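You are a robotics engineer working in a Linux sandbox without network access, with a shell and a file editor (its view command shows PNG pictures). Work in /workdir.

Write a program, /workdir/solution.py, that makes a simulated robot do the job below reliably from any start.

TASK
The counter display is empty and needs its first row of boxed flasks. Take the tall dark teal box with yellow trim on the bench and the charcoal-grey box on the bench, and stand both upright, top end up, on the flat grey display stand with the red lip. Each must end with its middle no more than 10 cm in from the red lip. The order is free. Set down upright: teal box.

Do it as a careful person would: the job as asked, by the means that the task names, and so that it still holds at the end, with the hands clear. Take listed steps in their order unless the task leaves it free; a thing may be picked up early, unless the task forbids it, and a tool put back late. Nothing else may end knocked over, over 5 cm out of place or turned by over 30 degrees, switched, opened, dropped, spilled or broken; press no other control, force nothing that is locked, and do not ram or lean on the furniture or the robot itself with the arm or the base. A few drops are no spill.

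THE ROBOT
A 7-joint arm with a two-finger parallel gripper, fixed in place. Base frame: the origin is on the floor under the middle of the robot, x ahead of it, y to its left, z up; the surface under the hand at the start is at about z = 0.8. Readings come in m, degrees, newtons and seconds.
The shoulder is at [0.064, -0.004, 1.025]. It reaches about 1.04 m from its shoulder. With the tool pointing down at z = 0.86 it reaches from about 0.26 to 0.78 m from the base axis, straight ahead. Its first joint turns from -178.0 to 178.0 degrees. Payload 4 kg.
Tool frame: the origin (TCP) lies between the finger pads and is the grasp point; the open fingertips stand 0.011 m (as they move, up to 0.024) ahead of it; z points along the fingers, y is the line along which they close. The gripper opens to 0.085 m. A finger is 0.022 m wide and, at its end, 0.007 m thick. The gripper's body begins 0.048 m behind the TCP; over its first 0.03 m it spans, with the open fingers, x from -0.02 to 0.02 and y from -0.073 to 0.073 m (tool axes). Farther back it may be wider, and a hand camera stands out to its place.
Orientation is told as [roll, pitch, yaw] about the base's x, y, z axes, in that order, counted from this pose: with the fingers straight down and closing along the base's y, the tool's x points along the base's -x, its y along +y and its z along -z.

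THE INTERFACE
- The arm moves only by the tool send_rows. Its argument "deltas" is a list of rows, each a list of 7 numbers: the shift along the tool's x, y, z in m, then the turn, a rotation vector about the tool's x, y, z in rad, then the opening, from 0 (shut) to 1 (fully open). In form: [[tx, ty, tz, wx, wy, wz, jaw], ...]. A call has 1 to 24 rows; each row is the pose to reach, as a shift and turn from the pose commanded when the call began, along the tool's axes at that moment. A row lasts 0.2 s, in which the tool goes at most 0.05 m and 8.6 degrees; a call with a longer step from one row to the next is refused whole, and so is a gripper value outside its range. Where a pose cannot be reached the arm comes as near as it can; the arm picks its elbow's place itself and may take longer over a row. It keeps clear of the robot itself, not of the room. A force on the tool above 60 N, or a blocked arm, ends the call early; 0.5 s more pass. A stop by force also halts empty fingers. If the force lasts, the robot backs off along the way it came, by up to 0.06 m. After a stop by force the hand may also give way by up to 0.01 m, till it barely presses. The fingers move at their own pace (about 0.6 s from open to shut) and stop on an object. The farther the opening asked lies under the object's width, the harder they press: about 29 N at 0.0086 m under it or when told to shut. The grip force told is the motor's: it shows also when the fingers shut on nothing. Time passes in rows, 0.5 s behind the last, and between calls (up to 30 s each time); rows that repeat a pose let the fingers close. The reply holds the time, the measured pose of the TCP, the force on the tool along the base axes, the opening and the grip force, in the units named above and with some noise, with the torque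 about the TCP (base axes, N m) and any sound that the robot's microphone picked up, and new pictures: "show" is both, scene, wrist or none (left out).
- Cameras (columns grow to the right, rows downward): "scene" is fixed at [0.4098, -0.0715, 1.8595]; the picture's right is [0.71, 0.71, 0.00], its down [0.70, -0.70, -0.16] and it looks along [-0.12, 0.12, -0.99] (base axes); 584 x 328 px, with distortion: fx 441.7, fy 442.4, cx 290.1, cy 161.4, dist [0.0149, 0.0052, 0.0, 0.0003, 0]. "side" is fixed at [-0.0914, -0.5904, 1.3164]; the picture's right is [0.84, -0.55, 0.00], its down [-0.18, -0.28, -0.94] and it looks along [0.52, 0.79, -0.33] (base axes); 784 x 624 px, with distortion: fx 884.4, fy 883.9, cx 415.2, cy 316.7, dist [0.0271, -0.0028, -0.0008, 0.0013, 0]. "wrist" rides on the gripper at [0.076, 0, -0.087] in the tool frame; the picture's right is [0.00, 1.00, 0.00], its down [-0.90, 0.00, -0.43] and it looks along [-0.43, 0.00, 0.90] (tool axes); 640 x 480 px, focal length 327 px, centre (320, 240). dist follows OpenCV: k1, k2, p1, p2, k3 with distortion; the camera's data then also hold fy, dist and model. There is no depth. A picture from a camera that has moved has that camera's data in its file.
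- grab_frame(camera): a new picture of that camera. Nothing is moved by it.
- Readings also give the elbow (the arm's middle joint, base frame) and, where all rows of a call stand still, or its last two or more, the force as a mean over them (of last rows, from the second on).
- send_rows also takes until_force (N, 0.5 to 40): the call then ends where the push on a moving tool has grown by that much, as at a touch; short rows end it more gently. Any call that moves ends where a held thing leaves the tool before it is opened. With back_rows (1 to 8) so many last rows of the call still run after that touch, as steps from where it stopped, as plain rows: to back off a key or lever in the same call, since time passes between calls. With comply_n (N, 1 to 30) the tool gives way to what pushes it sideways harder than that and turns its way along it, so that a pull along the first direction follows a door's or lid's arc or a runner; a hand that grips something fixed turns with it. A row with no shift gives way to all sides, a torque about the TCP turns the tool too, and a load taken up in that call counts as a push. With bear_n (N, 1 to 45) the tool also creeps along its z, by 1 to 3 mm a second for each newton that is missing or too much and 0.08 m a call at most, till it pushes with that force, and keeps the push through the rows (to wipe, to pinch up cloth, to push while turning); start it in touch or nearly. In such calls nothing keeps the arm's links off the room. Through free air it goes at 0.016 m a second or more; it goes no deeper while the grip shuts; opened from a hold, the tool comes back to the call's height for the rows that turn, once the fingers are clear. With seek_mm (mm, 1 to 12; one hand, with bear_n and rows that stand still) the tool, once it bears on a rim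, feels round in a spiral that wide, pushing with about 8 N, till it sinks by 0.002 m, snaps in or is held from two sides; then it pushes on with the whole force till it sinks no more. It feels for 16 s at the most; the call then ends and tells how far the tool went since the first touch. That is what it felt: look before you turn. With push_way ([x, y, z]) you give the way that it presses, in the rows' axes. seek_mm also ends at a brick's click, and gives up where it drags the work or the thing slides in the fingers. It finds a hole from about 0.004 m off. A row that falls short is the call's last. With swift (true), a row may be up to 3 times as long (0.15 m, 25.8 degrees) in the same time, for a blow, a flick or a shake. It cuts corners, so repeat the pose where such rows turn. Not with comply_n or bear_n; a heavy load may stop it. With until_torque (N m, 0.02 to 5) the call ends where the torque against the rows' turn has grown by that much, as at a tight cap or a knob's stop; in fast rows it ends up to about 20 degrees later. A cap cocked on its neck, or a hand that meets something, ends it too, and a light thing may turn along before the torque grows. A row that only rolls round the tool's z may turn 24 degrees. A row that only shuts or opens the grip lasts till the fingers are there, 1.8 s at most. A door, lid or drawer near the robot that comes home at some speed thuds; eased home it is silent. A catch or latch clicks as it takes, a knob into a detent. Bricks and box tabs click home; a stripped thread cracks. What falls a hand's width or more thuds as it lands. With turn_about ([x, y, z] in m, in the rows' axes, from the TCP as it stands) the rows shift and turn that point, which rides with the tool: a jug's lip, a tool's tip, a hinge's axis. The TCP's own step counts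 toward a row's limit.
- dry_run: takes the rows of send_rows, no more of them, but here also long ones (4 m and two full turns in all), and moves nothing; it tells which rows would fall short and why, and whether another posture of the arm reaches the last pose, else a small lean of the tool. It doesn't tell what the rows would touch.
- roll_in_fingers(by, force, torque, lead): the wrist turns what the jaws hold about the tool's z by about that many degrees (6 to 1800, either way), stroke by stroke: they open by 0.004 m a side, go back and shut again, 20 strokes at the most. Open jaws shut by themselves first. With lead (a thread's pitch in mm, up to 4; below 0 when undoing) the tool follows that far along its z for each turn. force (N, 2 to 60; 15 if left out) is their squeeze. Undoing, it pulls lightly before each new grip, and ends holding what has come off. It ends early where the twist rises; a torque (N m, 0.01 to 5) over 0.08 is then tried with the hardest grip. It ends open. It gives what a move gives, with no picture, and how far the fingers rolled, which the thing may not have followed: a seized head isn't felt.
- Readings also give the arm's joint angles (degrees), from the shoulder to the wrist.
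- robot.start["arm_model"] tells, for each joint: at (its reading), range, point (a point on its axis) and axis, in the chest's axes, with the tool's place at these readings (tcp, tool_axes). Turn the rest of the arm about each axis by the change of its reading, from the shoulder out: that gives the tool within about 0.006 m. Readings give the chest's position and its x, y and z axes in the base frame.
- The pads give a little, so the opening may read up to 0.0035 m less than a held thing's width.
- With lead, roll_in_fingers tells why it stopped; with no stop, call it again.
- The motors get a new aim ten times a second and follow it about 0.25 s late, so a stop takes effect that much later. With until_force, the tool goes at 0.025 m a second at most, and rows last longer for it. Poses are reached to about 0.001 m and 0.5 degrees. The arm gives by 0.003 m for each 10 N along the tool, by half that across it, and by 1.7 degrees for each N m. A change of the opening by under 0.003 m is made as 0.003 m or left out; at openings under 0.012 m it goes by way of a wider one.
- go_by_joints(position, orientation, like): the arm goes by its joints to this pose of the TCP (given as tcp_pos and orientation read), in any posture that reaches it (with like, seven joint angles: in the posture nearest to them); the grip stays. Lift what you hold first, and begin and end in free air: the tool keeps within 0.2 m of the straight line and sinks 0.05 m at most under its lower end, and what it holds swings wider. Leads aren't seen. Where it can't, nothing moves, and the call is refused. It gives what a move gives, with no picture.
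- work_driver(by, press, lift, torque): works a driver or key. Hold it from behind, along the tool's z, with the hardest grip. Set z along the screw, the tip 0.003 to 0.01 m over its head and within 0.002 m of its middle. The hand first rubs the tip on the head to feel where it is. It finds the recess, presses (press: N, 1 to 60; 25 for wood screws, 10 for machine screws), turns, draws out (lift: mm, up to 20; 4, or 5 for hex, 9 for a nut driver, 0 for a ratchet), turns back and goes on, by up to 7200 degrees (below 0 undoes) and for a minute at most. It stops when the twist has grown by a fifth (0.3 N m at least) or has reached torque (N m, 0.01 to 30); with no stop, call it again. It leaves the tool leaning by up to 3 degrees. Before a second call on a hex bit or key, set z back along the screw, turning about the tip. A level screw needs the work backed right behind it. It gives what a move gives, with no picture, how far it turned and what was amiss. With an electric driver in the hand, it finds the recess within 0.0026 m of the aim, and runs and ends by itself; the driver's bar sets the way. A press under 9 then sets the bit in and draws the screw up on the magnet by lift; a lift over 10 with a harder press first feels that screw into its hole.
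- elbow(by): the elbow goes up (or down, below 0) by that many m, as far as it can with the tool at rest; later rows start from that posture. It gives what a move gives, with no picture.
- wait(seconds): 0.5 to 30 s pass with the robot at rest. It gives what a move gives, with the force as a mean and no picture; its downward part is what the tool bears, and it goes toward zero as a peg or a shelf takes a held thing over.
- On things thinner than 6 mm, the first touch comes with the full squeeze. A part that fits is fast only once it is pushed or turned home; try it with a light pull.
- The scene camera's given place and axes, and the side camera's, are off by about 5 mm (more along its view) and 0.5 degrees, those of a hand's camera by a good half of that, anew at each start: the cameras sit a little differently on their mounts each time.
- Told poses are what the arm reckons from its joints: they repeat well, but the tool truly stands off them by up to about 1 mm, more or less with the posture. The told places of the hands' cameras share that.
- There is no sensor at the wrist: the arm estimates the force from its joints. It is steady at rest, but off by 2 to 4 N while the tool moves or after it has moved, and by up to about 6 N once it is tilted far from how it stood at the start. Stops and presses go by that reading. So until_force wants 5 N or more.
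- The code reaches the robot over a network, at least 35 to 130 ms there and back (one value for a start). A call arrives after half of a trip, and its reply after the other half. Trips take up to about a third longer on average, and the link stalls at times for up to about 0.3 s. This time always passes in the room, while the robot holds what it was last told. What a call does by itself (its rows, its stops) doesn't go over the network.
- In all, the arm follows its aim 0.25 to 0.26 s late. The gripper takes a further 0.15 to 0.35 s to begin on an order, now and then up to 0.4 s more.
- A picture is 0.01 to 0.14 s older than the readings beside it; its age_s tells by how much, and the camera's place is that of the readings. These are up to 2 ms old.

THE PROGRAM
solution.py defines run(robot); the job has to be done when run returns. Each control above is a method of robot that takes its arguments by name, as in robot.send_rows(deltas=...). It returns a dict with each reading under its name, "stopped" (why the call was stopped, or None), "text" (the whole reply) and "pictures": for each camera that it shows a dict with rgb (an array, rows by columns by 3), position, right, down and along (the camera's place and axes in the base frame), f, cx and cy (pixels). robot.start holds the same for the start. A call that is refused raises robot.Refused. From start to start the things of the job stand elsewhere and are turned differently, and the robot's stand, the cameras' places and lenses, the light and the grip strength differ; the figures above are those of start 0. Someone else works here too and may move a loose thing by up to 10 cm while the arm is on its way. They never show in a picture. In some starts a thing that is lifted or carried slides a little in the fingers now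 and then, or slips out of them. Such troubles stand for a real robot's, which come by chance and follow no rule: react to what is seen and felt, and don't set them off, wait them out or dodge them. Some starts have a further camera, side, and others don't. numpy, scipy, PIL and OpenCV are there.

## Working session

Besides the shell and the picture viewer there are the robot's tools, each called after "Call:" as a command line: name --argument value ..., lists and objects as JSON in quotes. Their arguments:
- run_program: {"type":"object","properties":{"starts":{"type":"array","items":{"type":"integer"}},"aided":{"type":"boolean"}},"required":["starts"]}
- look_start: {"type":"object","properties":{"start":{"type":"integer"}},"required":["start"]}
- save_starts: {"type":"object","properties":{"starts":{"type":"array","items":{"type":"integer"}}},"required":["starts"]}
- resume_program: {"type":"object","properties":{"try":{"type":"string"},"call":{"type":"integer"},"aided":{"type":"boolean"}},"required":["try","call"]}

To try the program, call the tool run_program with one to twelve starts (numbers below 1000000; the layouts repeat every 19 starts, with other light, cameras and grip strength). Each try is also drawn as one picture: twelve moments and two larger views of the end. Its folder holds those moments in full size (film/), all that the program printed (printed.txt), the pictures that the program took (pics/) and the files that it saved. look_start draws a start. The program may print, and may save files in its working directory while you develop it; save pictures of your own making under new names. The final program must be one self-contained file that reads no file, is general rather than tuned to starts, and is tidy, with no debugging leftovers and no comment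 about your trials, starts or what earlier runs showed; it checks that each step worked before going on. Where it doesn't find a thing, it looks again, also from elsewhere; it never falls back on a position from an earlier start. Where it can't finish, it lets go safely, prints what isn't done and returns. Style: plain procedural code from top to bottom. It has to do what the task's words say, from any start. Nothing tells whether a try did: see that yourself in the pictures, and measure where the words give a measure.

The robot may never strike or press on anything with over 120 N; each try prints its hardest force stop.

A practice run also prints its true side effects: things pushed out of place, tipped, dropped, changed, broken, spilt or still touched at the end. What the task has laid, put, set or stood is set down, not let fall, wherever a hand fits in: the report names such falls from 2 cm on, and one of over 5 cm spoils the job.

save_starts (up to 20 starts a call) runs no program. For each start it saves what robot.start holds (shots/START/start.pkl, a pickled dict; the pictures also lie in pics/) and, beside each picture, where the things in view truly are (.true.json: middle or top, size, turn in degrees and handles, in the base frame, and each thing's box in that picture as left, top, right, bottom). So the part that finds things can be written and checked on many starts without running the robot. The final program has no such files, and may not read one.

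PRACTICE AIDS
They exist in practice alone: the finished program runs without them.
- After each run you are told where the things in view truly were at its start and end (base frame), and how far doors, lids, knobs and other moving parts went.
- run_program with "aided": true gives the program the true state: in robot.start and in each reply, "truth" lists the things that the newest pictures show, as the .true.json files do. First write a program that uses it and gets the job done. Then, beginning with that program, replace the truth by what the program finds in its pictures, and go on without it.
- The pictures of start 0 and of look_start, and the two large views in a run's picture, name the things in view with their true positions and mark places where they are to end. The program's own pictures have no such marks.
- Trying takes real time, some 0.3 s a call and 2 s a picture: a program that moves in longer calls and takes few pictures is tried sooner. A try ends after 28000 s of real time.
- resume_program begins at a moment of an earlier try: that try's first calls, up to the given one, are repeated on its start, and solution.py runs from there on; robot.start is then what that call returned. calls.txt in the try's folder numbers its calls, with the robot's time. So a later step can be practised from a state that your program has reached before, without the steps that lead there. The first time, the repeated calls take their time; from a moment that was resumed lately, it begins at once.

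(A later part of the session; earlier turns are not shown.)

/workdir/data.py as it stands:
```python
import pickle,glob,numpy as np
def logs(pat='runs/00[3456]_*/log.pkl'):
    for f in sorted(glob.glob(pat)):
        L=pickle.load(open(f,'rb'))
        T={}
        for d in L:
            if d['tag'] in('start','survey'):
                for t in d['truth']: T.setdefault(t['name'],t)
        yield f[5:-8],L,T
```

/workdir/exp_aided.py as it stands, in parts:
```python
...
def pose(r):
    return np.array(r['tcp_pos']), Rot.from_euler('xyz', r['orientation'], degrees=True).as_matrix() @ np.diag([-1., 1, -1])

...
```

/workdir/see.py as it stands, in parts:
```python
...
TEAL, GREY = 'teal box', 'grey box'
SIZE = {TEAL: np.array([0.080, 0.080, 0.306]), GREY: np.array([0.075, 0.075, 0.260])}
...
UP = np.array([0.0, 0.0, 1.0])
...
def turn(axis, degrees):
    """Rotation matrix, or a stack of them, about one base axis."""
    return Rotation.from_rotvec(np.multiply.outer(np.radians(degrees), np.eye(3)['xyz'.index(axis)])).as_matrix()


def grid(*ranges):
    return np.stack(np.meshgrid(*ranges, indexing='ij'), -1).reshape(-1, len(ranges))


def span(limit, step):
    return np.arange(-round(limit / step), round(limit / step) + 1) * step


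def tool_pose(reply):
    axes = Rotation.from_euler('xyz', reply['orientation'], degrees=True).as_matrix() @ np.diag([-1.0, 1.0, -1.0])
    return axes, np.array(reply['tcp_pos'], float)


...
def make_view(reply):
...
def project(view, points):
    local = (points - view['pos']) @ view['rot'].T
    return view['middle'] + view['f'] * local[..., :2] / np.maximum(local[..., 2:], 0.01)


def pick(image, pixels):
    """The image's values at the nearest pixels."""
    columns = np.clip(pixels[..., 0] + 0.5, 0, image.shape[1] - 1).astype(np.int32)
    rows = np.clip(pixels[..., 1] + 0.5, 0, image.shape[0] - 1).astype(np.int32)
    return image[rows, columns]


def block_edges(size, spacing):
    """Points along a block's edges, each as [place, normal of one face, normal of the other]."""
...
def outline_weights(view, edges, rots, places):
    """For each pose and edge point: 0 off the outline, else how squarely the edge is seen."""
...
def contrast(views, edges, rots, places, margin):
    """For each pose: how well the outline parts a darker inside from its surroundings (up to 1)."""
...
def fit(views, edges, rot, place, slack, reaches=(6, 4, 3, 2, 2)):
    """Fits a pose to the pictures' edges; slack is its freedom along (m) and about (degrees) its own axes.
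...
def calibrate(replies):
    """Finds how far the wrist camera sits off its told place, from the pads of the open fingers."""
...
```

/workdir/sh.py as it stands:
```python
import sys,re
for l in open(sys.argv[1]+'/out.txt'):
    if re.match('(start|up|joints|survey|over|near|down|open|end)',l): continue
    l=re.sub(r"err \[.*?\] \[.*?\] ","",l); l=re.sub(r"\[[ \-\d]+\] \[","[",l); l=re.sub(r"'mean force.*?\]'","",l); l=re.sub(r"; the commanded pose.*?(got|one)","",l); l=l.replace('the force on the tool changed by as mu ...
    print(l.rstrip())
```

```bash
cd /workdir && for r in 004_start1 004_start5 004_start9 004_start16; do echo == $r; python sh.py runs/$r | cut -c1-250 | sed -e 's/, /,/g' | awk '{print}' | head -30; done
```

```text
== 004_start1
grip 20.9 [0.4856,0.2501,1.0832] F [1.9,-1.8,8.3] gap 0.0813 35.9 []
grip 21.7 [0.4856,0.2502,1.0832] F [1.9,-2.1,8.4] gap 0.0813 35.4 [] [([0.48,0.25,0.953],-90.0,0),([0.335,-0.108,0.93],-177.0,0)]
lift 23.2 [0.4863,0.2507,1.0947] F [-0.2,0.4,-3.5] gap 0.0788 37.0 [] [([0.484,0.251,0.963],-90.0,1),([0.335,-0.108,0.93],-177.0,0)]
carry 24.4 [0.5287,0.2405,1.0953] F [0.6,-1.7,-2.0] gap 0.0788 36.6 [] [([0.526,0.241,0.963],-90.0,1),([0.335,-0.108,0.93],-177.0,0)]
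rise 25.4 [0.5279,0.2403,1.1274] F [1.1,-0.7,-4.2] gap 0.0788 36.7 [] [([0.526,0.241,0.995],-90.0,1),([0.335,-0.108,0.93],-177.0,0)]
cross 27.1 [0.6556,0.2405,1.1276] F [1.1,1.4,-3.1] gap 0.0788 36.6 [] [([0.654,0.241,0.995],-90.0,1),([0.335,-0.108,0.93],-177.0,0)]
lower 29.2 [0.6555,0.2401,1.1085] F [2.1,0.9,-1.1] gap 0.0788 35.5 ["stopped in row 8: force"]
away 31.9 [0.6543,0.2402,1.1699] F [3.3,0.5,1.0] gap 0.0853 0.1 [] [([0.657,0.241,0.975],-90.0,0),([0.335,-0.108,0.93],-177.0,0)]
grip 41.1 [0.3406,-0.1073,1.039] F [-1.3,0.1,8.5] gap 0.072 23.9 []
grip 41.8 [0.3404,-0.1073,1.0389] F [-1.2,0.3,8.8] gap 0.0725 24.5 [] [([0.657,0.241,0.975],-90.0,0),([0.336,-0.108,0.93],-177.0,0)]
lift 42.8 [0.3397,-0.1066,1.0509] F [1.2,1.6,-1.4] gap 0.072 23.9 [] [([0.657,0.241,0.975],-90.0,0),([0.335,-0.107,0.942],-177.0,0)]
carry 46.8 [0.5266,0.0595,1.0508] F [1.3,2.0,-2.4] gap 0.072 23.5 [] [([0.657,0.241,0.975],-90.0,0),([0.522,0.06,0.942],180.0,0)]
rise 48.5 [0.5278,0.0598,1.0823] F [3.3,1.6,-2.6] gap 0.072 23.5 [] [([0.657,0.241,0.975],-90.0,0),([0.522,0.06,0.973],180.0,0)]
cross 50.2 [0.6539,0.0597,1.0828] F [1.5,0.0,-0.6] gap 0.072 23.7 [] [([0.657,0.241,0.975],-90.0,0),([0.65,0.06,0.968],180.0,1)]
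lower 52.2 [0.6542,0.0595,1.0668] F [0.8,1.2,0.3] gap 0.072 23.7 ["stopped in row 7: force"]
away 55.3 [0.6546,0.0602,1.1699] F [0.9,-0.1,1.6] gap 0.0853 0.0 [] [([0.657,0.241,0.975],-90.0,0),([0.649,0.06,0.952],180.0,0)]
== 004_start5
grip 19.7 [0.4857,0.2003,1.0836] F [-0.8,-1.0,4.4] gap 0.0808 27.0 []
grip 20.5 [0.4857,0.2003,1.0836] F [-0.6,-1.1,4.4] gap 0.0805 26.4 [] [([0.48,0.2,0.953],-90.0,0),([0.37,-0.176,0.93],170.0,0)]
lift 22.0 [0.4859,0.2003,1.0957] F [1.7,-1.7,-6.5] gap 0.0788 28.0 [] [([0.482,0.2,0.964],-90.0,1),([0.37,-0.176,0.93],170.0,0)]
carry 23.2 [0.5286,0.19,1.0952] F [-0.9,0.1,-6.7] gap 0.0788 27.2 [] [([0.525,0.19,0.963],-90.0,1),([0.37,-0.176,0.93],170.0,0)]
rise 25.4 [0.5283,0.1899,1.1268] F [0.9,0.0,-5.4] gap 0.0788 18.8 [] [([0.525,0.19,0.991],-90.0,1),([0.37,-0.176,0.93],170.0,0)]
cross 27.1 [0.6546,0.1899,1.1266] F [0.0,0.2,-5.4] gap 0.0793 19.4 [] [([0.655,0.19,0.985],-90.0,2),([0.37,-0.176,0.93],170.0,0)]
lost 28.7 [0.6553,0.1901,1.1281] F [0.5,0.7,-4.7] gap 0.0793 19.1 [] [([0.656,0.19,0.986],-90.0,2),([0.37,-0.176,0.93],170.0,0)]
lost 29.5 [0.6553,0.1901,1.1279] F [0.5,0.6,-4.7] gap 0.0793 19.2 [] [([0.656,0.19,0.986],-90.0,2),([0.37,-0.176,0.93],170.0,0)]
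lower 31.1 [0.6553,0.1899,1.1182] F [1.2,-0.4,-2.6] gap 0.0793 19.4 ["stopped in row 5: force"]
away 33.2 [0.6547,0.1902,1.1697] F [0.2,-0.9,-1.6] gap 0.0853 0.0 [] [([0.662,0.189,0.975],-90.0,0),([0.37,-0.176,0.93],170.0,0)]
grip 39.8 [0.6672,0.1897,1.1061] F [-0.6,0.3,3.6] gap 0.0795 29.8 []
grip 40.6 [0.6671,0.1897,1.1061] F [-0.5,0.2,3.6] gap 0.0795 29.4 [] [([0.662,0.189,0.975],-90.0,0),([0.37,-0.176,0.93],170.0,0)]
lift 41.6 [0.6673,0.1882,1.119] F [-1.1,-2.0,-1.5] gap 0.0793 22.1 [] [([0.664,0.188,0.975],-90.0,0),([0.37,-0.176,0.93],170.0,0)]
lost 42.4 [0.6676,0.1887,1.1193] F [-1.9,-2.4,0.6] gap 0.0793 26.1 [] [([0.664,0.188,0.975],-90.0,0),([0.37,-0.176,0.93],170.0,0)]
lost 43.2 [0.6676,0.1887,1.1193] F [-1.8,-2.4,0.6] gap 0.0793 26.7 [] [([0.664,0.188,0.975],-90.0,0),([0.37,-0.176,0.93],170.0,0)]
lower 44.4 [0.6674,0.1886,1.1193] F [-0.1,-1.7,-1.1] gap 0.0793 26.0 ["stopped in row 3: force"]
away 46.5 [0.668,0.1896,1.1697] F [0.1,0.7,-0.9] gap 0.0853 0.1 [] [([0.664,0.188,0.975],-90.0,0),([0.37,-0.176,0.93],170.0,0)]
grip 52.3 [0.6695,0.1885,1.1052] F [1.9,0.0,4.3] gap 0.0808 27.1 []
grip 53.1 [0.6695,0.1885,1.1053] F [1.8,-0.1,4.5] gap 0.0808 27.1 [] [([0.664,0.188,0.975],-90.0,0),([0.37,-0.176,0.93],170.0,0)]
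lift 54.6 [0.6706,0.1886,1.117] F [-0.7,-0.8,-6.7] gap 0.0788 28.0 [] [([0.667,0.188,0.985],-90.0,1),([0.37,-0.176,0.93],170.0,0)]
carry 56.8 [0.5278,0.1906,1.1039] F [0.2,-1.5,7.8] gap 0.0788 27.4 [] [([0.571,0.19,0.979],-90.0,22),([0.37,-0.176,0.93],170.0,0)]
rise 57.8 [0.5283,0.1903,1.1269] F [1.0,-0.6,-6.5] gap 0.0788 27.0 [] [([0.569,0.19,1.001],-90.0,20),([0.37,-0.176,0.93],170.0,0)]
cross 60.0 [0.6557,0.1906,1.1266] F [-0.5,-0.7,-5.3] gap 0.0788 19.1 [] [([0.69,0.191,0.996],-90.0,18),([0.37,-0.176,0.93],170.0,0)]
lower 62.0 [0.6548,0.191,1.111] F [0.8,-0.2,-2.6] gap 0.0788 19.1 ["stopped in row 7: force"]
away 64.4 [0.6549,0.1899,1.1691] F [0.1,-1.3,-2.3] gap 0.0853 0.2 ['heard: thud'] [([0.483,0.186,0.861],-90.0,98),([0.37,-0.176,0.93],170.0,0)]
grip 73.3 [0.3773,-0.1775,1.0382] F [0.7,-0.4,3.9] gap 0.072 21.7 []
grip 74.6 [0.3775,-0.1776,1.0384] F [-1.4,1.3,6.5] gap 0.0725 17.5 [] [([0.481,0.185,0.86],-90.0,98),([0.37,-0.177,0.93],170.0,0)]
lift 75.5 [0.3769,-0.1775,1.0505] F [0.0,-0.1,-5.1] gap 0.072 16.9 [] [([0.48,0.185,0.86],-90.0,98),([0.37,-0.176,0.942],170.0,0)]
carry 79.6 [0.5278,0.0091,1.0504] F [0.6,-1.2,-3.2] gap 0.072 16.4 [] [([0.48,0.185,0.86],-90.0,98),([0.521,0.009,0.942],-180.0,0)]
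rise 80.7 [0.5284,0.0089,1.0823] F [0.3,-1.5,-3.6] gap 0.072 16.6 [] [([0.479,0.185,0.86],-90.0,98),([0.521,0.009,0.974],-180.0,0)]
== 004_start9
grip 17.8 [0.5357,0.1497,1.0825] F [-0.8,-1.1,4.1] gap 0.0823 20.1 []
grip 18.5 [0.5357,0.1497,1.0826] F [-0.6,-1.2,4.2] gap 0.0823 20.1 [] [([0.53,0.15,0.953],-90.0,0),([0.534,-0.082,0.93],81.0,0)]
lift 19.3 [0.5362,0.1499,1.0952] F [0.4,0.0,-1.6] gap 0.0796 0.1 [] [([0.535,0.15,0.953],-90.0,0),([0.534,-0.082,0.93],81.0,0)]
lost 20.6 [0.5362,0.1499,1.0953] F [0.1,0.3,-3.5] gap 0.0792 18.1 [] [([0.535,0.15,0.953],-90.0,0),([0.534,-0.082,0.93],81.0,0)]
lost 21.4 [0.5363,0.1499,1.0953] F [0.1,0.5,-3.7] gap 0.0792 17.9 [] [([0.535,0.15,0.953],-90.0,0),([0.534,-0.082,0.93],81.0,0)]
lower 22.6 [0.5365,0.1499,1.0953] F [0.8,0.5,-3.9] gap 0.0792 18.8 ["stopped in row 3: force"]
away 25.1 [0.5355,0.1501,1.1695] F [0.9,0.6,-2.2] gap 0.0853 0.0 [] [([0.535,0.15,0.953],-90.0,0),([0.534,-0.082,0.93],81.0,0)]
grip 31.1 [0.54,0.15,1.0826] F [1.1,-0.8,3.9] gap 0.0823 18.3 []
grip 31.8 [0.54,0.15,1.0826] F [1.0,-0.8,3.9] gap 0.0823 18.3 [] [([0.535,0.15,0.953],-90.0,0),([0.534,-0.082,0.93],81.0,0)]
lift 32.7 [0.5402,0.1498,1.0926] F [0.7,-1.5,-5.7] gap 0.0792 12.3 [] [([0.536,0.15,0.96],-90.0,0),([0.534,-0.082,0.93],81.0,0)]
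carry 33.7 [0.5781,0.1398,1.0939] F [-0.4,0.3,-5.2] gap 0.0789 20.1 [] [([0.574,0.14,0.961],-90.0,0),([0.534,-0.082,0.93],81.0,0)]
rise 34.7 [0.5777,0.1404,1.1256] F [-0.6,-0.9,-5.5] gap 0.0789 20.1 [] [([0.574,0.141,0.993],-90.0,0),([0.534,-0.082,0.93],81.0,0)]
cross 36.3 [0.7049,0.1407,1.1259] F [0.6,-1.3,-4.2] gap 0.0789 20.1 [] [([0.702,0.141,0.993],-90.0,0),([0.534,-0.082,0.93],81.0,0)]
lower 38.4 [0.7047,0.1405,1.1077] F [0.8,0.4,-1.9] gap 0.0789 20.1 ["stopped in row 7: force"]
away 40.8 [0.7045,0.1404,1.1694] F [1.8,0.7,-2.0] gap 0.0853 0.0 [] [([0.702,0.14,0.975],-90.0,0),([0.534,-0.082,0.93],81.0,0)]
grip 49.6 [0.5414,-0.0836,1.0385] F [2.6,1.5,6.1] gap 0.0734 18.9 []
grip 50.4 [0.5415,-0.0836,1.0385] F [2.1,1.9,6.0] gap 0.0734 19.0 [] [([0.702,0.14,0.975],-90.0,0),([0.535,-0.082,0.93],81.0,0)]
lift 51.4 [0.5412,-0.0834,1.0524] F [2.1,0.3,-0.2] gap 0.0745 0.1 [] [([0.702,0.14,0.975],-90.0,0),([0.535,-0.083,0.93],81.0,0)]
lost 52.9 [0.5412,-0.0835,1.0525] F [2.1,-0.3,2.4] gap 0.0731 20.5 [] [([0.702,0.14,0.975],-90.0,0),([0.535,-0.083,0.93],81.0,0)]
lost 53.7 [0.5412,-0.0834,1.0525] F [1.5,-0.3,2.8] gap 0.0731 20.8 [] [([0.702,0.14,0.975],-90.0,0),([0.535,-0.083,0.93],81.0,0)]
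lower 54.8 [0.5411,-0.0832,1.0526] F [1.2,0.4,-2.0] gap 0.0731 20.0 ["stopped in row 3: force"]
away 57.7 [0.54,-0.083,1.1699] F [1.5,0.8,-1.8] gap 0.0853 0.0 [] [([0.702,0.14,0.975],-90.0,0),([0.534,-0.083,0.93],81.0,0)]
grip 65.2 [0.54,-0.084,1.0387] F [-0.6,1.0,4.1] gap 0.0731 19.6 []
grip 66.0 [0.5399,-0.084,1.0388] F [-0.6,0.7,4.7] gap 0.0731 19.9 [] [([0.702,0.14,0.975],-90.0,0),([0.534,-0.083,0.93],81.0,0)]
lift 67.0 [0.5391,-0.0844,1.0511] F [0.1,-0.2,-4.6] gap 0.0731 19.1 [] [([0.702,0.14,0.975],-90.0,0),([0.533,-0.083,0.942],81.0,0)]
carry 68.2 [0.5777,-0.0403,1.0503] F [0.1,-0.4,-5.7] gap 0.0731 19.1 [] [([0.702,0.14,0.975],-90.0,0),([0.571,-0.04,0.942],90.0,0)]
rise 69.2 [0.5774,-0.0403,1.0827] F [-0.9,-1.1,-6.2] gap 0.0731 19.3 [] [([0.702,0.14,0.975],-90.0,0),([0.571,-0.039,0.974],90.0,0)]
cross 70.8 [0.705,-0.0409,1.0823] F [-0.9,0.2,-4.7] gap 0.0731 19.0 [] [([0.702,0.14,0.975],-90.0,0),([0.699,-0.04,0.974],90.0,0)]
lower 73.1 [0.7044,-0.0404,1.0611] F [1.1,-0.8,-4.1] gap 0.0731 19.2 ["stopped in row 8: force"]
away 76.0 [0.7043,-0.0408,1.1696] F [0.7,-2.5,-1.7] gap 0.0847 0.0 [] [([0.702,0.14,0.975],-90.0,0),([0.697,-0.039,0.952],90.0,0)]
== 004_start16
grip 18.8 [0.4857,0.1505,1.0823] F [-1.6,-1.3,6.3] gap 0.0821 27.8 []
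grip 19.6 [0.4857,0.1506,1.0823] F [-1.7,-1.2,6.3] gap 0.0821 27.6 [] [([0.48,0.15,0.953],-90.0,0),([0.49,-0.043,0.93],-51.0,0)]
lift 20.5 [0.4859,0.1501,1.0941] F [0.0,-1.7,1.3] gap 0.0791 20.3 [] [([0.48,0.15,0.953],-90.0,0),([0.49,-0.043,0.93],-51.0,0)]
lost 21.8 [0.4859,0.15,1.0943] F [0.0,-1.4,1.0] gap 0.0791 28.2 [] [([0.48,0.15,0.953],-90.0,0),([0.49,-0.043,0.93],-51.0,0)]
lost 22.6 [0.4859,0.15,1.0943] F [-0.2,-1.4,1.1] gap 0.0791 27.9 [] [([0.48,0.15,0.953],-90.0,0),([0.49,-0.043,0.93],-51.0,0)]
lower 23.7 [0.4861,0.1501,1.0943] F [-0.9,-1.6,1.5] gap 0.0791 27.7 ["stopped in row 3: force"]
away 26.2 [0.4855,0.1508,1.1699] F [-0.1,-0.6,-0.4] gap 0.0851 0.1 [] [([0.48,0.15,0.953],-90.0,0),([0.49,-0.043,0.93],-51.0,0)]
grip 32.0 [0.4858,0.1504,1.0822] F [-2.0,-1.3,4.9] gap 0.0821 27.3 []
grip 32.7 [0.4858,0.1505,1.0822] F [-1.7,-1.1,4.9] gap 0.0821 28.2 [] [([0.48,0.15,0.953],-90.0,0),([0.49,-0.043,0.93],-51.0,0)]
lift 33.9 [0.4858,0.1505,1.0935] F [-0.5,-1.1,-3.7] gap 0.0791 21.0 [] [([0.484,0.151,0.962],-90.0,1),([0.49,-0.043,0.93],-51.0,0)]
carry 35.2 [0.5281,0.1396,1.0935] F [-2.0,-1.0,-1.8] gap 0.0789 27.7 [] [([0.527,0.14,0.962],-90.0,1),([0.49,-0.043,0.93],-51.0,0)]
rise 36.2 [0.528,0.1403,1.1261] F [-3.0,-1.8,-3.6] gap 0.0789 27.8 [] [([0.526,0.141,0.994],-90.0,1),([0.49,-0.043,0.93],-51.0,0)]
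cross 37.8 [0.6555,0.1401,1.1262] F [-1.8,-0.3,-3.4] gap 0.0789 27.8 [] [([0.654,0.141,0.994],-90.0,2),([0.49,-0.043,0.93],-51.0,0)]
lower 40.0 [0.6552,0.1404,1.1081] F [-1.2,-0.3,-2.4] gap 0.0789 27.6 ["stopped in row 8: force"]
away 42.5 [0.6549,0.1404,1.17] F [-0.5,-1.9,-0.6] gap 0.0851 0.0 [] [([0.658,0.142,0.975],-90.0,0),([0.49,-0.043,0.93],-51.0,0)]
grip 51.0 [0.4948,-0.0401,1.0385] F [-3.0,-1.2,8.3] gap 0.0731 26.6 []
grip 51.8 [0.4948,-0.04,1.0385] F [-2.7,-1.5,7.2] gap 0.0731 26.5 [] [([0.658,0.142,0.975],-90.0,0),([0.491,-0.043,0.93],-51.0,0)]
lift 53.0 [0.4943,-0.0389,1.0506] F [-1.6,-0.3,-1.2] gap 0.0729 26.0 [] [([0.658,0.142,0.975],-90.0,0),([0.491,-0.042,0.942],-51.0,0)]
carry 55.5 [0.5276,-0.0408,1.0506] F [-1.3,-1.0,-2.6] gap 0.0729 25.5 [] [([0.658,0.142,0.975],-90.0,0),([0.524,-0.041,0.939],-90.0,1)]
rise 56.7 [0.5274,-0.0411,1.0831] F [-2.0,0.3,-0.5] gap 0.0633 0.0 ['stopped in row 2: the held thing left the tool'] [([0.658,0.142,0.975],-90.0,0),([0.523,-0.041,0.93],-90.0,0)]
lost 57.5 [0.5275,-0.0412,1.0832] F [-2.1,0.4,-0.4] gap 0.0665 0.0 [] [([0.658,0.142,0.975],-90.0,0),([0.524,-0.041,0.93],-90.0,0)]
lost 58.3 [0.5275,-0.0411,1.0831] F [-1.8,0.4,-0.3] gap 0.0665 0.0 [] [([0.658,0.142,0.975],-90.0,0),([0.524,-0.041,0.93],-90.0,0)]
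away 61.0 [0.5277,-0.0413,1.1707] F [-1.4,-0.6,-2.6] gap 0.0851 0.2 [] [([0.658,0.142,0.975],-90.0,0),([0.524,-0.041,0.93],-90.0,0)]
grip 67.9 [0.5301,-0.0407,1.0386] F [-3.6,1.0,7.3] gap 0.0729 26.6 []
grip 68.7 [0.5302,-0.0406,1.0386] F [-3.0,0.1,6.4] gap 0.0729 27.0 [] [([0.658,0.142,0.975],-90.0,0),([0.524,-0.041,0.93],-90.0,0)]
lift 70.5 [0.5301,-0.0406,1.0503] F [-2.0,-0.8,-2.5] gap 0.0725 25.7 [] [([0.658,0.142,0.975],-90.0,0),([0.528,-0.041,0.937],-90.0,3)]
carry 71.3 [0.528,-0.0402,1.0506] F [-1.7,-1.3,-1.9] gap 0.0725 26.5 [] [([0.658,0.142,0.975],-90.0,0),([0.526,-0.04,0.937],-90.0,3)]
rise 72.3 [0.5283,-0.0398,1.0831] F [-0.4,0.4,-3.3] gap 0.0725 26.4 [] [([0.658,0.142,0.975],-90.0,0),([0.527,-0.04,0.97],-90.0,3)]
cross 73.9 [0.6557,-0.0397,1.0815] F [-0.5,-1.6,-4.5] gap 0.0725 26.4 [] [([0.658,0.142,0.975],-90.0,0),([0.654,-0.04,0.968],-90.0,3)]
lower 75.8 [0.6557,-0.0401,1.0669] F [-1.9,-2.1,-2.0] gap 0.0725 26.1 ["stopped in row 6: force"]
```

```bash
cd /workdir && cat >> see.py <<'E'


def held_pose(view, name, rot, place):
    """Finds a held box, which may have slid or swung about the pads since it was in this pose."""
    size = SIZE[name]
    edges, half = block_edges(size, 0.002), np.array([0, 0, size[2] / 2])
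    edges = edges[(edges[:, 0, 2] > half[2] - 0.04) | (np.arange(len(edges)) % 4 == 0)]
    edges[:, 0] -= half
    changes = grid(span(0.012, 0.002), np.arange(-0.03, 0.005, 0.002), span(24, 3))
    rots = rot @ turn('y', changes[:, 2])
    tops = place + (half + np.column_stack([changes[:, 0], 0 * changes[:, 0], changes[:, 1]])) @ rot.T
    score = contrast([view], edges[::2], rots, tops, 0.0012) - 0.002 * np.abs(changes[:, 2])
    tries = [(rot, place + rot @ half), (rots[score.argmax()], tops[score.argmax()])]
    fits = [fit([view], edges, *start, [0.005, 0.002, 0.01, 0, 5, 1], (6, 4, 3, 2, 2)) for start in tries]
    rot, top, share = fits[int(fits[1][2] > fits[0][2] + 0.05)]
    return rot, top - rot @ half, share
E
cat > t10.py <<'E'
import time,sys
from see import *
from data import logs
np.set_printoptions(precision=1,suppress=True)
E=[]
for n,L,T in logs('runs/00[34]_*/log.pkl'):
    calibrate([d for d in L if d['tag']=='survey'])
    for i,d in enumerate(L):
        TT={t['name']:t for t in d['truth']}
        A,tcp=tool_pose(d)
        if d['tag']=='grip':
            name,tn=(TEAL,'flask box') if d['finger_gap']>0.0765 else (GREY,'sipper box')
            if tn not in TT: rel=None; continue
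            h=np.degrees(np.arctan2(-A[0,1]*-1,-A[1,1]))
            rel=(A.T@turn('z',h),A.T@(TT[tn]['centre']-tcp))
        if d['tag'] in('grip','lift','carry','rise','cross','lost') and d['grip_force']>3 and rel and tn in TT:
            t0=time.time()
            r,p,s=held_pose(make_view(d),name,A@rel[0],tcp+A@rel[1])
            t=TT[tn]; e=1000*(p-t['centre']); tilt=np.degrees(np.arccos(min(1,r[2,2])))
            E.append([*e,tilt-t['tilt'],s,name==TEAL])
            if abs(e).max()>4.5 or abs(tilt-t['tilt'])>2 or s<0.6 or t['tilt']>4: print(n,i,d['tag'],name,e,'tilt %.1f'%tilt,t['tilt'],'%.2f'%s,'slid %.0f'%(1000*(tcp+A@rel[1]-t['centre'])[2]),'%.2f'%(time.time()-t0))
E=np.array(E); np.set_printoptions(precision=2)
for k in (0,1): print(len(E),np.median(E[E[:,5]==k],0),np.std(E[E[:,5]==k],0))
E
python t10.py
```

```text
003_start0 6 lift teal box [-1.3 -0.1  1.5] tilt 1.0 1 0.59 slid 4 0.14
003_start0 7 carry teal box [-13.4   0.9   3.9] tilt 3.9 1 0.73 slid 3 0.14
003_start0 11 grip grey box [-9.2  8.2 -0.2] tilt 4.9 0 0.85 slid -0 0.13
003_start0 12 lift grey box [-5.6  5.3 -2.6] tilt 3.2 0 0.87 slid 0 0.13
003_start0 13 carry grey box [-9.   0.8 -1.6] tilt 3.2 0 0.82 slid 0 0.13
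003_start1 12 lift grey box [-21.8  -0.5   1.5] tilt 10.1 1 0.82 slid -0 0.13
003_start10 7 carry teal box [ 7.6  0.2 -3.1] tilt 18.4 22 0.84 slid 13 0.15
003_start10 12 lift grey box [-1.3  0.1 -4.5] tilt 0.9 1 0.86 slid 1 0.13
003_start10 13 carry grey box [ 3.4 -1.6 -6.8] tilt 7.1 9 0.86 slid 3 0.13
003_start11 11 grip grey box [-0.8 -0.3 -7.8] tilt 0.7 0 0.86 slid 0 0.13
003_start11 12 lift grey box [-4.6  0.5 -8. ] tilt 2.6 0 0.88 slid -0 0.13
003_start11 13 carry grey box [-4.8  0.7 -2.8] tilt 2.2 0 0.84 slid 0 0.13
003_start12 11 grip grey box [-2.4  0.7 -5.6] tilt 0.6 0 0.87 slid 0 0.13
003_start12 12 lift grey box [-1.9  0.8 -6.1] tilt 1.0 1 0.87 slid 0 0.13
003_start3 6 lift teal box [-17.7   0.3   4.4] tilt 4.5 2 0.70 slid 8 0.14
003_start3 11 grip grey box [-1.1 -0.  -7.1] tilt 0.2 0 0.87 slid 0 0.13
003_start3 12 lift grey box [ 0.1  0.7 -7.4] tilt 0.6 0 0.87 slid 0 0.13
003_start3 13 carry grey box [-7.1  1.5 -5.2] tilt 2.8 0 0.77 slid 4 0.13
003_start4 12 lift grey box [-1.8  2.2 -5.2] tilt 1.3 0 0.80 slid 1 0.13
003_start6 11 grip grey box [-16.2   7.1   1.5] tilt 8.0 0 0.81 slid 0 0.13
003_start6 12 lift grey box [-15.8   6.9  -0.5] tilt 7.8 0 0.85 slid 1 0.13
003_start6 14 lost grey box [-11.1  -1.3  -3.4] tilt 4.9 0 0.84 slid 23 0.13
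003_start7 11 grip grey box [-1.7  0.2 -7.5] tilt 0.8 0 0.87 slid 0 0.13
003_start7 12 lift grey box [-1.9  0.4 -8. ] tilt 1.1 1 0.87 slid 0 0.12
003_start7 13 carry grey box [-21.4   0.7  -0.9] tilt 10.1 0 0.83 slid -0 0.13
003_start8 11 grip grey box [-4.5 -2.7 -6.6] tilt 1.8 0 0.85 slid 0 0.13
003_start8 12 lift grey box [-8.3 -4.3 -6.2] tilt 4.0 0 0.88 slid -0 0.13
003_start8 13 carry grey box [-4.5 -0.2 -6.8] tilt 2.3 1 0.88 slid 0 0.13
003_start9 12 lift grey box [-8.5  1.  -2.3] tilt 3.4 0 0.76 slid 26 0.13
003_start9 13 carry grey box [47.7 -2.5 10.5] tilt 0.9 26 0.56 slid 11 0.13
004_start1 8 rise teal box [-5.4 -0.6  2.5] tilt 0.2 1 0.70 slid 2 0.14
004_start1 9 cross teal box [-1.7 -0.5  2.5] tilt 0.9 1 0.58 slid 2 0.14
004_start1 17 cross grey box [-26.5  -0.    4.3] tilt 11.1 1 0.73 slid 6 0.13
004_start10 14 lift grey box [-4.7 -1.3 -5.7] tilt 2.0 0 0.73 slid -0 0.13
004_start10 15 carry grey box [-3.1 -1.2 -5. ] tilt 1.4 0 0.85 slid 1 0.13
004_start10 16 rise grey box [-3.4 -0.6 -5.6] tilt 1.7 0 0.84 slid 0 0.13
004_start10 17 cross grey box [-0.4  0.4  3.6] tilt 0.4 0 0.50 slid 0 0.12
004_start13 14 lift grey box [-1.3 -0.1 -4.7] tilt 1.2 1 0.78 slid -0 0.13
004_start13 15 carry grey box [-29.1   0.6   7. ] tilt 13.9 1 0.76 slid 0 0.13
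004_start13 16 rise grey box [-1.2  0.3 -4.8] tilt 0.7 1 0.81 slid -0 0.13
004_start13 17 cross grey box [-29.5   0.    7.1] tilt 14.5 1 0.76 slid 0 0.13
004_start14 7 carry teal box [-4.8  0.9  1.3] tilt 0.4 1 0.67 slid 2 0.14
004_start15 6 lift teal box [-5.9  0.5  1.4] tilt 1.0 1 0.69 slid 1 0.15
004_start15 13 grip grey box [-22.    3.5   0.7] tilt 10.3 0 0.78 slid 0 0.14
004_start15 14 lift grey box [-21.2   4.1  -0.8] tilt 10.0 0 0.80 slid 0 0.14
004_start15 15 carry grey box [-30.1   0.7   3.2] tilt 13.9 0 0.77 slid 0 0.14
004_start15 16 rise grey box [-21.7   0.5  -0.9] tilt 9.9 0 0.82 slid 0 0.14
004_start16 6 lift teal box [-12.5   0.6   4.2] tilt 4.5 0 0.82 slid 12 0.15
004_start16 8 lost teal box [-12.6   0.5   4.3] tilt 4.6 0 0.73 slid 12 0.15
004_start16 21 lift grey box [-1.4 -0.1 -4.5] tilt 0.5 0 0.77 slid 0 0.14
004_start16 22 carry grey box [-22.8   1.    2.3] tilt 9.7 1 0.80 slid 3 0.14
004_start16 30 lift grey box [-37.1   0.5   7.7] tilt 14.3 3 0.67 slid 5 0.14
004_start16 31 carry grey box [-37.8   0.    9. ] tilt 14.6 3 0.64 slid 5 0.14
004_start16 32 rise grey box [-38.    0.2   7.7] tilt 14.4 3 0.64 slid 5 0.13
004_start16 33 cross grey box [-38.2   0.4   9. ] tilt 14.6 3 0.74 slid 5 0.14
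004_start17 7 carry teal box [-6.9  0.9  2.9] tilt 1.5 1 0.73 slid 2 0.15
004_start17 8 rise teal box [-2.1  0.6  1. ] tilt 0.8 1 0.54 slid 1 0.15
004_start17 9 cross teal box [-5.6  0.5  2.6] tilt 0.9 1 0.72 slid 2 0.15
004_start17 13 grip grey box [ -4.3   1.8 -10.2] tilt 2.0 0 0.83 slid 0 0.15
004_start17 14 lift grey box [ -6.1   2.3 -10. ] tilt 2.6 0 0.83 slid 1 0.14
004_start17 15 carry grey box [-29.5  -0.3  -0.5] tilt 13.7 0 0.80 slid 0 0.13
004_start17 16 rise grey box [-29.8   0.6  -0.5] tilt 13.9 0 0.81 slid 0 0.14
004_start17 17 cross grey box [-21.6   0.5  -4. ] tilt 10.0 0 0.83 slid 1 0.13
004_start18 13 grip grey box [ 0.1 -0.7 -4.9] tilt 0.1 0 0.81 slid 0 0.14
004_start18 14 lift grey box [-0.1 -0.8 -5.3] tilt 0.3 0 0.81 slid 0 0.14
004_start18 15 carry grey box [-3.  -0.7 -4.6] tilt 1.5 0 0.83 slid 0 0.14
004_start18 17 cross grey box [-0.8 -0.7 -4.8] tilt 0.8 0 0.76 slid 0 0.14
004_start5 9 cross teal box [-21.1   0.1   5.9] tilt 5.5 2 0.53 slid 11 0.15
004_start5 10 lost teal box [-8.4  0.5  2.6] tilt 0.7 2 0.59 slid 11 0.15
004_start5 11 lost teal box [-8.3  0.5  2.3] tilt 0.6 2 0.57 slid 11 0.15
004_start5 16 lift teal box [-7.8  1.   3. ] tilt 2.8 0 0.74 slid 13 0.15
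004_start5 24 carry teal box [-119.    -0.4   -2. ] tilt 22.4 22 0.69 slid -5 0.15
004_start5 25 rise teal box [-1.1  0.3  1.1] tilt 20.6 20 0.85 slid -4 0.15
004_start5 26 cross teal box [-0.6  0.1  0.7] tilt 17.8 18 0.84 slid 0 0.15
004_start5 30 grip grey box [-12.    2.6  -1. ] tilt 5.8 0 0.87 slid -0 0.14
004_start5 31 lift grey box [-22.9   4.2   3.5] tilt 10.6 0 0.80 slid 0 0.13
004_start5 32 carry grey box [-25.2   0.7   4.4] tilt 11.5 0 0.77 slid 0 0.13
004_start5 33 rise grey box [-30.1   0.7   6.8] tilt 14.0 0 0.73 slid -0 0.14
004_start6 7 carry teal box [-5.5 -1.6  1.6] tilt 2.9 1 0.70 slid 13 0.14
004_start6 30 lift grey box [-2.   0.3 -4.6] tilt 1.2 1 0.87 slid 0 0.13
004_start6 31 carry grey box [-1.2 -0.1 -4.8] tilt 1.1 1 0.73 slid 0 0.13
004_start6 32 rise grey box [-1.4  0.6 -4.6] tilt 1.2 1 0.82 slid 1 0.13
004_start9 22 lost grey box [-21.6   4.2   3.8] tilt 10.0 0 0.82 slid 14 0.14
004_start9 23 lost grey box [-22.1   4.3   4. ] tilt 10.3 0 0.82 slid 14 0.13
209 [-2.37  0.28 -3.69  1.15  0.83  0.  ] [12.55  1.94  4.51  5.45  0.07  0.  ]
209 [-0.95  0.51  0.98  0.19  0.75  1.  ] [11.47  0.62  1.32  1.    0.07  0.  ]
```

```bash
cd /workdir && cat > t11.py <<'E'
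import pickle,sys
from see import *
ims=[]
for n,i in [('003_start11',11),('003_start7',13),('004_start13',15),('004_start17',13),('004_start16',31),('003_start9',13),('004_start5',9),('004_start16',6)]:
    L=pickle.load(open(f'runs/{n}/log.pkl','rb')); calibrate([d for d in L if d['tag']=='survey'])
    d=L[i]; v=make_view(d); TT={t['name']:t for t in d['truth']}
    name,tn=(TEAL,'flask box') if d['finger_gap']>0.0765 else (GREY,'sipper box')
    k=1.5
    im=cv2.resize(np.clip(v['img']**0.7*220,0,255).astype(np.uint8)[140:,100:540,::-1],None,fx=k,fy=k,interpolation=cv2.INTER_CUBIC)
    t=TT[tn]; R=turn('z',t['yaw']); e=block_edges(SIZE[name],0.003); c=np.array(t['centre'])
    w=outline_weights(v,e,R[None],c[None])[0]
    for p in project(v,e[w>0,0]@R.T+c): cv2.circle(im,(int((p[0]-100+.5)*k),int((p[1]-140+.5)*k)),1,(0,255,0) if pick(v['free'],p) else (0,0,255),-1)
    cv2.putText(im,f"{n} {i} {t['tilt']}",(5,22),0,0.7,(0,255,255),2)
    ims.append(im)
cv2.imwrite('v/a.png',np.vstack([np.hstack(ims[i:i+2]) for i in range(0,6,2)]))
E
python t11.py
```

```text
(no output)
```

View /workdir/v/a.png

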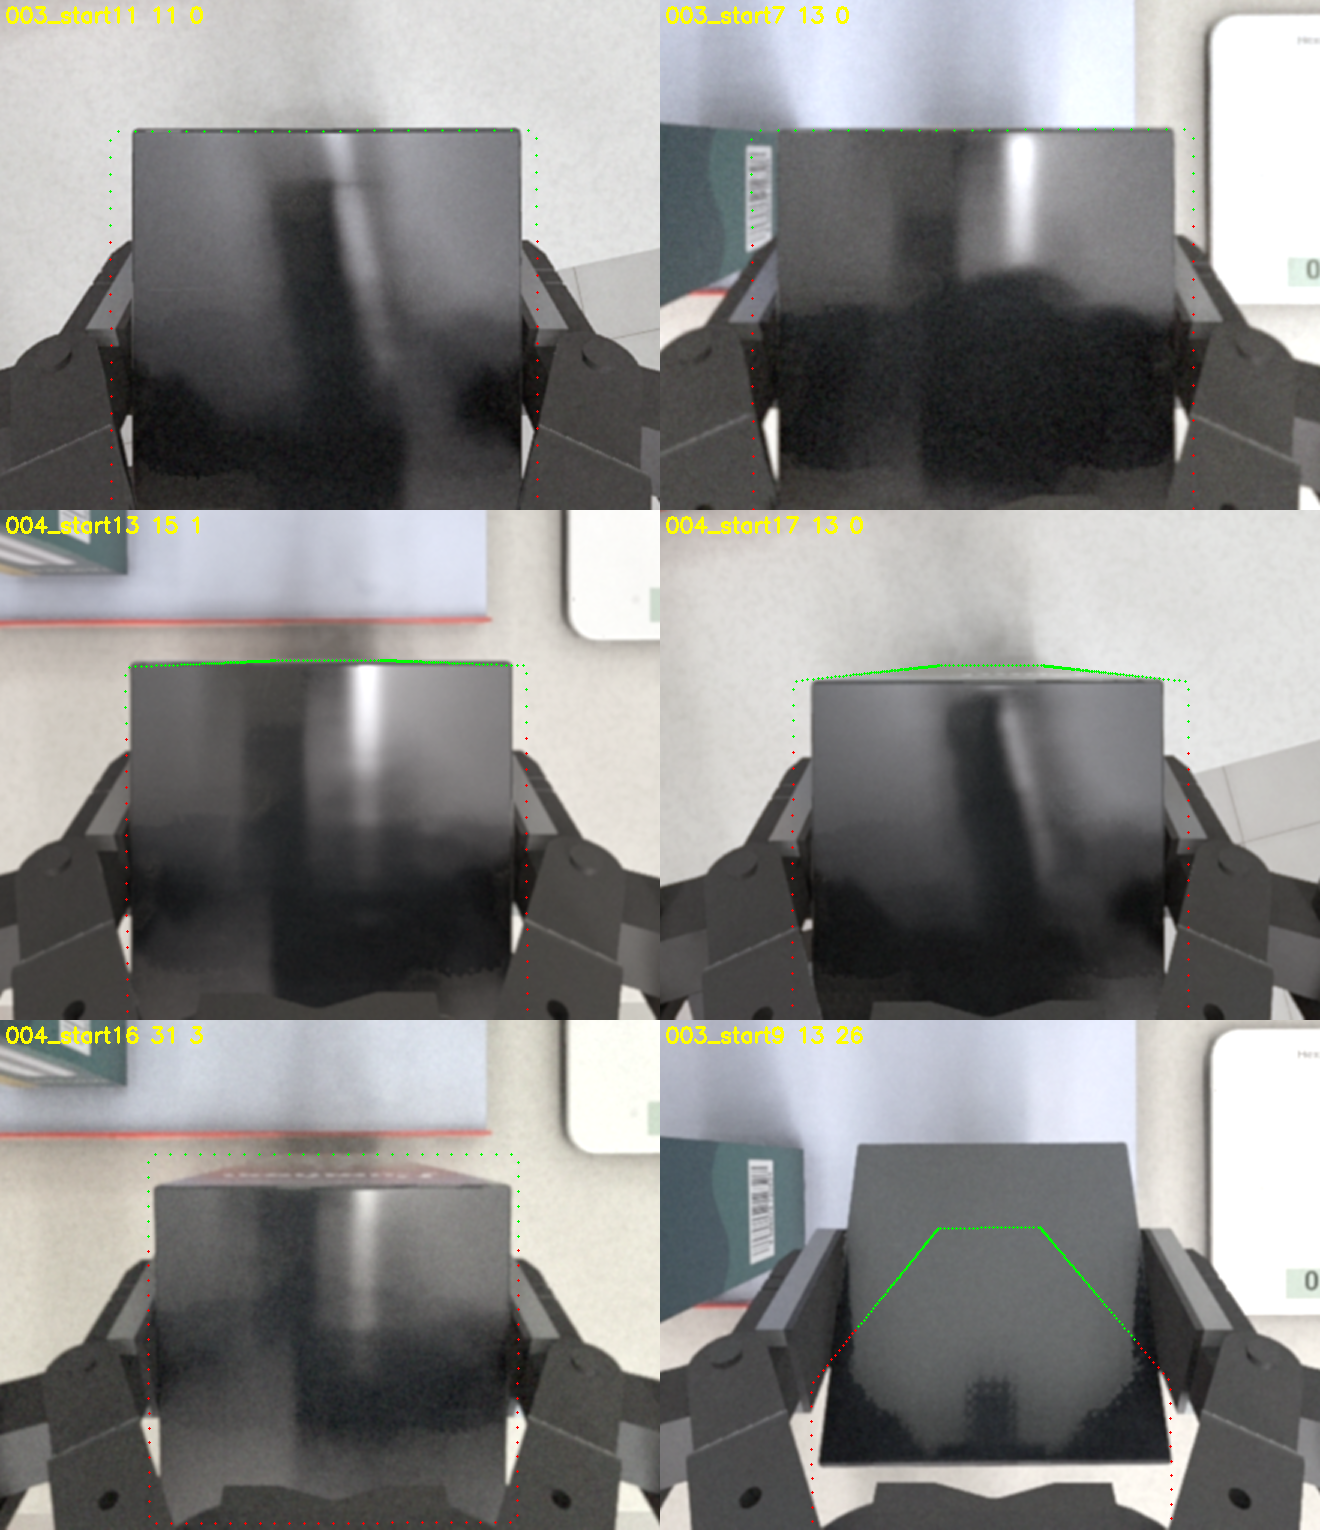

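```bash
cd /workdir && cat > t12.py <<'E'
from see import *
from data import logs
np.set_printoptions(precision=1,suppress=True)
for n,L,T in logs('runs/00[34]_*/log.pkl'):
    calibrate([d for d in L if d['tag']=='survey']); out=[]
    for i,d in enumerate(L):
        TT={t['name']:t for t in d['truth']}
        A,tcp=tool_pose(d)
        if 'sipper box' not in TT: continue
        t=TT['sipper box']; c=np.array(t['centre'])
        if d['tag'] not in('near','grip','lift') or np.linalg.norm((c-tcp)[:2])>0.02 or t['tilt']>1: continue
        v=make_view(d); h=np.degrees(np.arctan2(A[0,1],-A[1,1])); R=turn('z',h)
        ys=np.arange(-0.048,0.048,0.0001); w=[]
        P=c+np.stack([np.column_stack([0*ys+x,ys,0*ys+0.13]) for x in np.arange(0.024,0.033,0.001)])@R.T
        prof=cv2.remap(v['img'],np.float32(project(v,P)),None,cv2.INTER_LINEAR).mean((0,2)); g=np.gradient(cv2.GaussianBlur(prof[None],(0,0),3)[0])
        a=ys[g[:200].argmin()]; b=ys[-200:][g[-200:].argmax()]
        out+=[d['tag'],'%.1f'%(1000*(b-a))]+(['gap %.1f F %.0f par %d'%(1000*d['finger_gap'],d['grip_force'],round((t['yaw']-h)/90)%2)] if d['tag']=='grip' else [])
    print(n,*out)
E
python t12.py
```

```text
003_start0 near 74.4 grip 72.2 gap 73.2 F 27 par 1 lift 71.4
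003_start1 near 74.2 grip 71.3 gap 72.5 F 34 par 0 lift 70.3
003_start10 near 74.1 grip 71.7 gap 72.4 F 29 par 0 lift 70.9
003_start11 near 74.9 grip 68.6 gap 69.2 F 24 par 1 lift 67.5
003_start12 near 72.9 grip 70.3 gap 72.8 F 28 par 1 lift 69.7
003_start3 near 74.2 grip 69.7 gap 70.8 F 32 par 1 lift 69.5
003_start4 near 65.8 grip 77.6 gap 73.2 F 34 par 1 lift 77.8
003_start5
003_start6 near 73.9 grip 72.0 gap 73.5 F 27 par 0 lift 70.3
003_start7 near 73.3 grip 68.5 gap 71.6 F 29 par 1 lift 68.1
003_start8 near 75.1 grip 69.7 gap 69.7 F 29 par 0 lift 69.0
003_start9 near 74.4 grip 72.7 gap 73.4 F 19 par 1 lift 72.3
004_start1 near 74.1 grip 71.4 gap 72.5 F 24 par 0 lift 71.1
004_start10 near 73.8 grip 70.9 gap 72.4 F 25 par 0 lift 69.5
004_start13 near 74.6 grip 72.3 gap 73.2 F 30 par 0 lift 70.9
004_start14 near 73.8 grip 71.7 gap 73.2 F 24 par 0 lift 71.4
004_start15 near 73.8 grip 69.2 gap 70.7 F 22 par 0 lift 68.6
004_start16 near 73.9 grip 71.5 gap 73.1 F 26 par 1 lift 71.4 near 73.6 grip 71.4 gap 72.9 F 27 par 1
004_start17 near 74.0 grip 67.0 gap 68.1 F 13 par 0 lift 66.8
004_start18 near 73.8 grip 71.2 gap 73.3 F 23 par 0 lift 70.9
004_start5 near 74.4 grip 71.1 gap 72.5 F 18 par 0 lift 71.1
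004_start6 near 73.8 grip 71.9 gap 73.1 F 24 par 0 lift 70.9
004_start9 near 75.0 grip 72.3 gap 73.4 F 19 par 1 lift 83.5 near 74.1 grip 72.4 gap 73.1 F 20 par 1 lift 72.5
```

```bash
cd /workdir && python - <<'E'
s=open('see.py').read()
s=s[:s.index("def held_pose")]+'''def held_top(view, size, rot, top):
    """Finds the top face of a held box, which may have slid or swung about the pads since it was in this pose."""
    edges = block_edges(np.array([size[0], size[1], 0.0]), 0.001)
    edges = edges[np.maximum(edges[:, 1, 2], edges[:, 2, 2]) > 0]
    edges = edges[np.abs(edges[:, 0, :2]).min(1) < size[1] / 2 - 0.002]
    edges[:, 2], edges[:, 1] = edges[:, 1] + edges[:, 2] - 2 * UP, UP
    changes = grid(span(0.012, 0.001), np.arange(-0.034, 0.008, 0.002), span(28, 4))
    rots = rot @ turn('y', changes[:, 2])
    tops = top + np.column_stack([changes[:, 0], 0 * changes[:, 0], changes[:, 1]]) @ rot.T
    best = (contrast([view], edges[::3], rots, tops, 0.0012) - 0.003 * np.abs(changes[:, 2])).argmax()
    return fit([view], edges, rots[best], tops[best], [0.005, 0.002, 0.01, 0, 5, 1], (5, 4, 3, 2, 2))
'''
open('see.py','w').write(s)
E
cat > t10.py <<'E'
import time,sys
from see import *
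from data import logs
np.set_printoptions(precision=1,suppress=True)
E=[]
for n,L,T in logs('runs/00[34]_*/log.pkl'):
    calibrate([d for d in L if d['tag']=='survey'])
    for i,d in enumerate(L):
        TT={t['name']:t for t in d['truth']}
        A,tcp=tool_pose(d)
        if d['tag']=='grip':
            name,tn=(TEAL,'flask box') if d['finger_gap']>0.0765 else (GREY,'sipper box')
            if tn not in TT: rel=None; continue
            h=np.degrees(np.arctan2(A[0,1],-A[1,1])); size=SIZE[name].copy()
            top=TT[tn]['centre']+UP*size[2]/2
            rel=(A.T@turn('z',h),A.T@(top-tcp)); v=make_view(d)
            r,p,s=held_top(v,size,turn('z',h),top)
            front=p+r[:,0]*size[0]*0.4
            size[1]*=(v['pos']-top)[2]/(v['pos']-front)[2]
        if d['tag'] in('grip','lift','carry','rise','cross','lost') and d['grip_force']>3 and rel and tn in TT:
            t0=time.time()
            r,p,s=held_top(make_view(d),size,A@rel[0],tcp+A@rel[1]); p=p-r[:,2]*size[2]/2
            t=TT[tn]; e=1000*(p-t['centre']); tilt=np.degrees(np.arccos(min(1,r[2,2])))
            E.append([*e,tilt-t['tilt'],s,name==TEAL])
            if abs(e[2])>3 or abs(e).max()>7 or s<0.6 or t['tilt']>4: print(n,i,d['tag'],name,e,'tilt %.1f'%tilt,t['tilt'],'%.2f'%s,'slid %.0f'%(1000*(tcp+A@rel[1]-t['centre'])[2]-500*size[2]),'w %.1f'%(1000*size[1]),'%.2f'%(time.time()-t0))
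E=np.array(E); np.set_printoptions(precision=2)
for k in (0,1): print(len(E),np.median(E[E[:,5]==k],0),np.std(E[E[:,5]==k],0))
E
python t10.py
```

```text
003_start10 7 carry teal box [-0.1  0.2  0.4] tilt 21.8 22 0.97 slid 13 w 80.7 0.15
003_start10 13 carry grey box [ 1.  -1.6 -1.4] tilt 8.2 9 0.96 slid 3 w 71.6 0.13
003_start12 13 carry grey box [ 1.2 -0.8  7.2] tilt 0.8 0 0.90 slid 0 w 70.2 0.13
003_start9 13 carry grey box [-0.9 -0.3 -1.4] tilt 25.6 26 0.97 slid 11 w 72.7 0.14
004_start10 16 rise grey box [-14.2  -0.5   2.7] tilt 6.6 0 0.93 slid 0 w 71.0 0.13
004_start15 16 rise grey box [-10.1   0.5   1.8] tilt 4.7 0 0.92 slid 0 w 69.2 0.13
004_start16 29 grip grey box [-7.7  0.5  2.1] tilt 3.5 0 0.90 slid 0 w 71.4 0.15
004_start16 30 lift grey box [-18.5   0.5   4.2] tilt 5.6 3 0.80 slid 5 w 71.4 0.15
004_start16 31 carry grey box [-18.1   0.    4.7] tilt 5.4 3 0.78 slid 5 w 71.4 0.15
004_start16 32 rise grey box [-10.1   0.2   1.1] tilt 1.5 3 0.77 slid 5 w 71.4 0.16
004_start16 33 cross grey box [-19.1   0.5   5.1] tilt 5.7 3 0.84 slid 5 w 71.4 0.15
004_start17 17 cross grey box [-15.2   0.5   4.6] tilt 7.2 0 0.90 slid 1 w 66.9 0.14
004_start18 16 rise grey box [-9.7 -0.3  2.4] tilt 4.7 0 0.92 slid 0 w 71.2 0.14
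004_start18 17 cross grey box [-8.6 -0.6  2.2] tilt 4.3 0 0.86 slid 0 w 71.2 0.14
004_start5 11 lost teal box [-8.3  1.3  1.1] tilt 0.4 2 0.83 slid 11 w 80.9 0.15
004_start5 24 carry teal box [-54.    0.5   0. ] tilt 2.7 22 0.85 slid -6 w 81.0 0.15
004_start5 25 rise teal box [-121.2   -0.3    5.6] tilt 24.5 20 0.80 slid -4 w 81.0 0.15
004_start5 26 cross teal box [-44.8   0.    1.8] tilt 1.9 18 0.92 slid 0 w 81.0 0.15
004_start5 34 cross grey box [-1.8 -1.2  3.4] tilt 0.6 0 0.95 slid -0 w 71.1 0.13
004_start9 7 lost teal box [ 2.4  0.9 -4.5] tilt 0.9 0 0.95 slid 13 w 84.0 0.17
004_start9 8 lost teal box [-1.8  0.6 -3.8] tilt 0.6 0 0.81 slid 13 w 84.0 0.17
004_start9 31 cross grey box [4.5 0.4 8.3] tilt 2.0 0 0.89 slid -0 w 72.3 0.14
209 [-1.01  0.21  0.02  0.49  0.92  0.  ] [4.37 0.67 1.75 1.41 0.05 0.  ]
209 [-1.12  0.35  0.15  0.15  0.8   1.  ] [12.92  0.63  0.97  2.47  0.06  0.  ]
```

```bash
cd /workdir && cat > t11.py <<'E'
import pickle,sys
from see import *
ims=[]
for n,i in [('003_start12',13),('004_start10',16),('004_start17',17),('004_start9',5),('004_start9',31),('004_start16',30),('004_start5',24),('004_start5',25),('004_start18',16)]:
    L=pickle.load(open(f'runs/{n}/log.pkl','rb')); calibrate([d for d in L if d['tag']=='survey'])
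    d=L[i]; v=make_view(d); TT={t['name']:t for t in d['truth']}
    name,tn=(TEAL,'flask box') if d['finger_gap']>0.0765 else (GREY,'sipper box')
    k=1.2
    im=cv2.resize(np.clip(v['img']**0.7*220,0,255).astype(np.uint8)[110:420,100:540,::-1],None,fx=k,fy=k,interpolation=cv2.INTER_CUBIC)
    A,tcp=tool_pose(d); h=np.degrees(np.arctan2(A[0,1],-A[1,1])); size=SIZE[name].copy(); size[1]=d['finger_gap']-0.001
    R=turn('z',h); r,c,s=held_top(v,size,R,tcp+R@[-0.006,0,0.023])
    e=block_edges(size*[1,1,0],0.003)
    for p in project(v,e[:,0]@r.T+c): cv2.circle(im,(int((p[0]-100+.5)*k),int((p[1]-110+.5)*k)),1,(0,255,0) if pick(v['free'],p) else (0,0,255),-1)
    cv2.putText(im,f"{n} {i} {TT[tn]['tilt']}",(5,22),0,0.7,(0,255,255),2)
    ims.append(im)
cv2.imwrite('v/a.png',np.vstack([np.hstack(ims[i:i+3]) for i in range(0,9,3)]))
E
python t11.py
```

```text
(no output)
```

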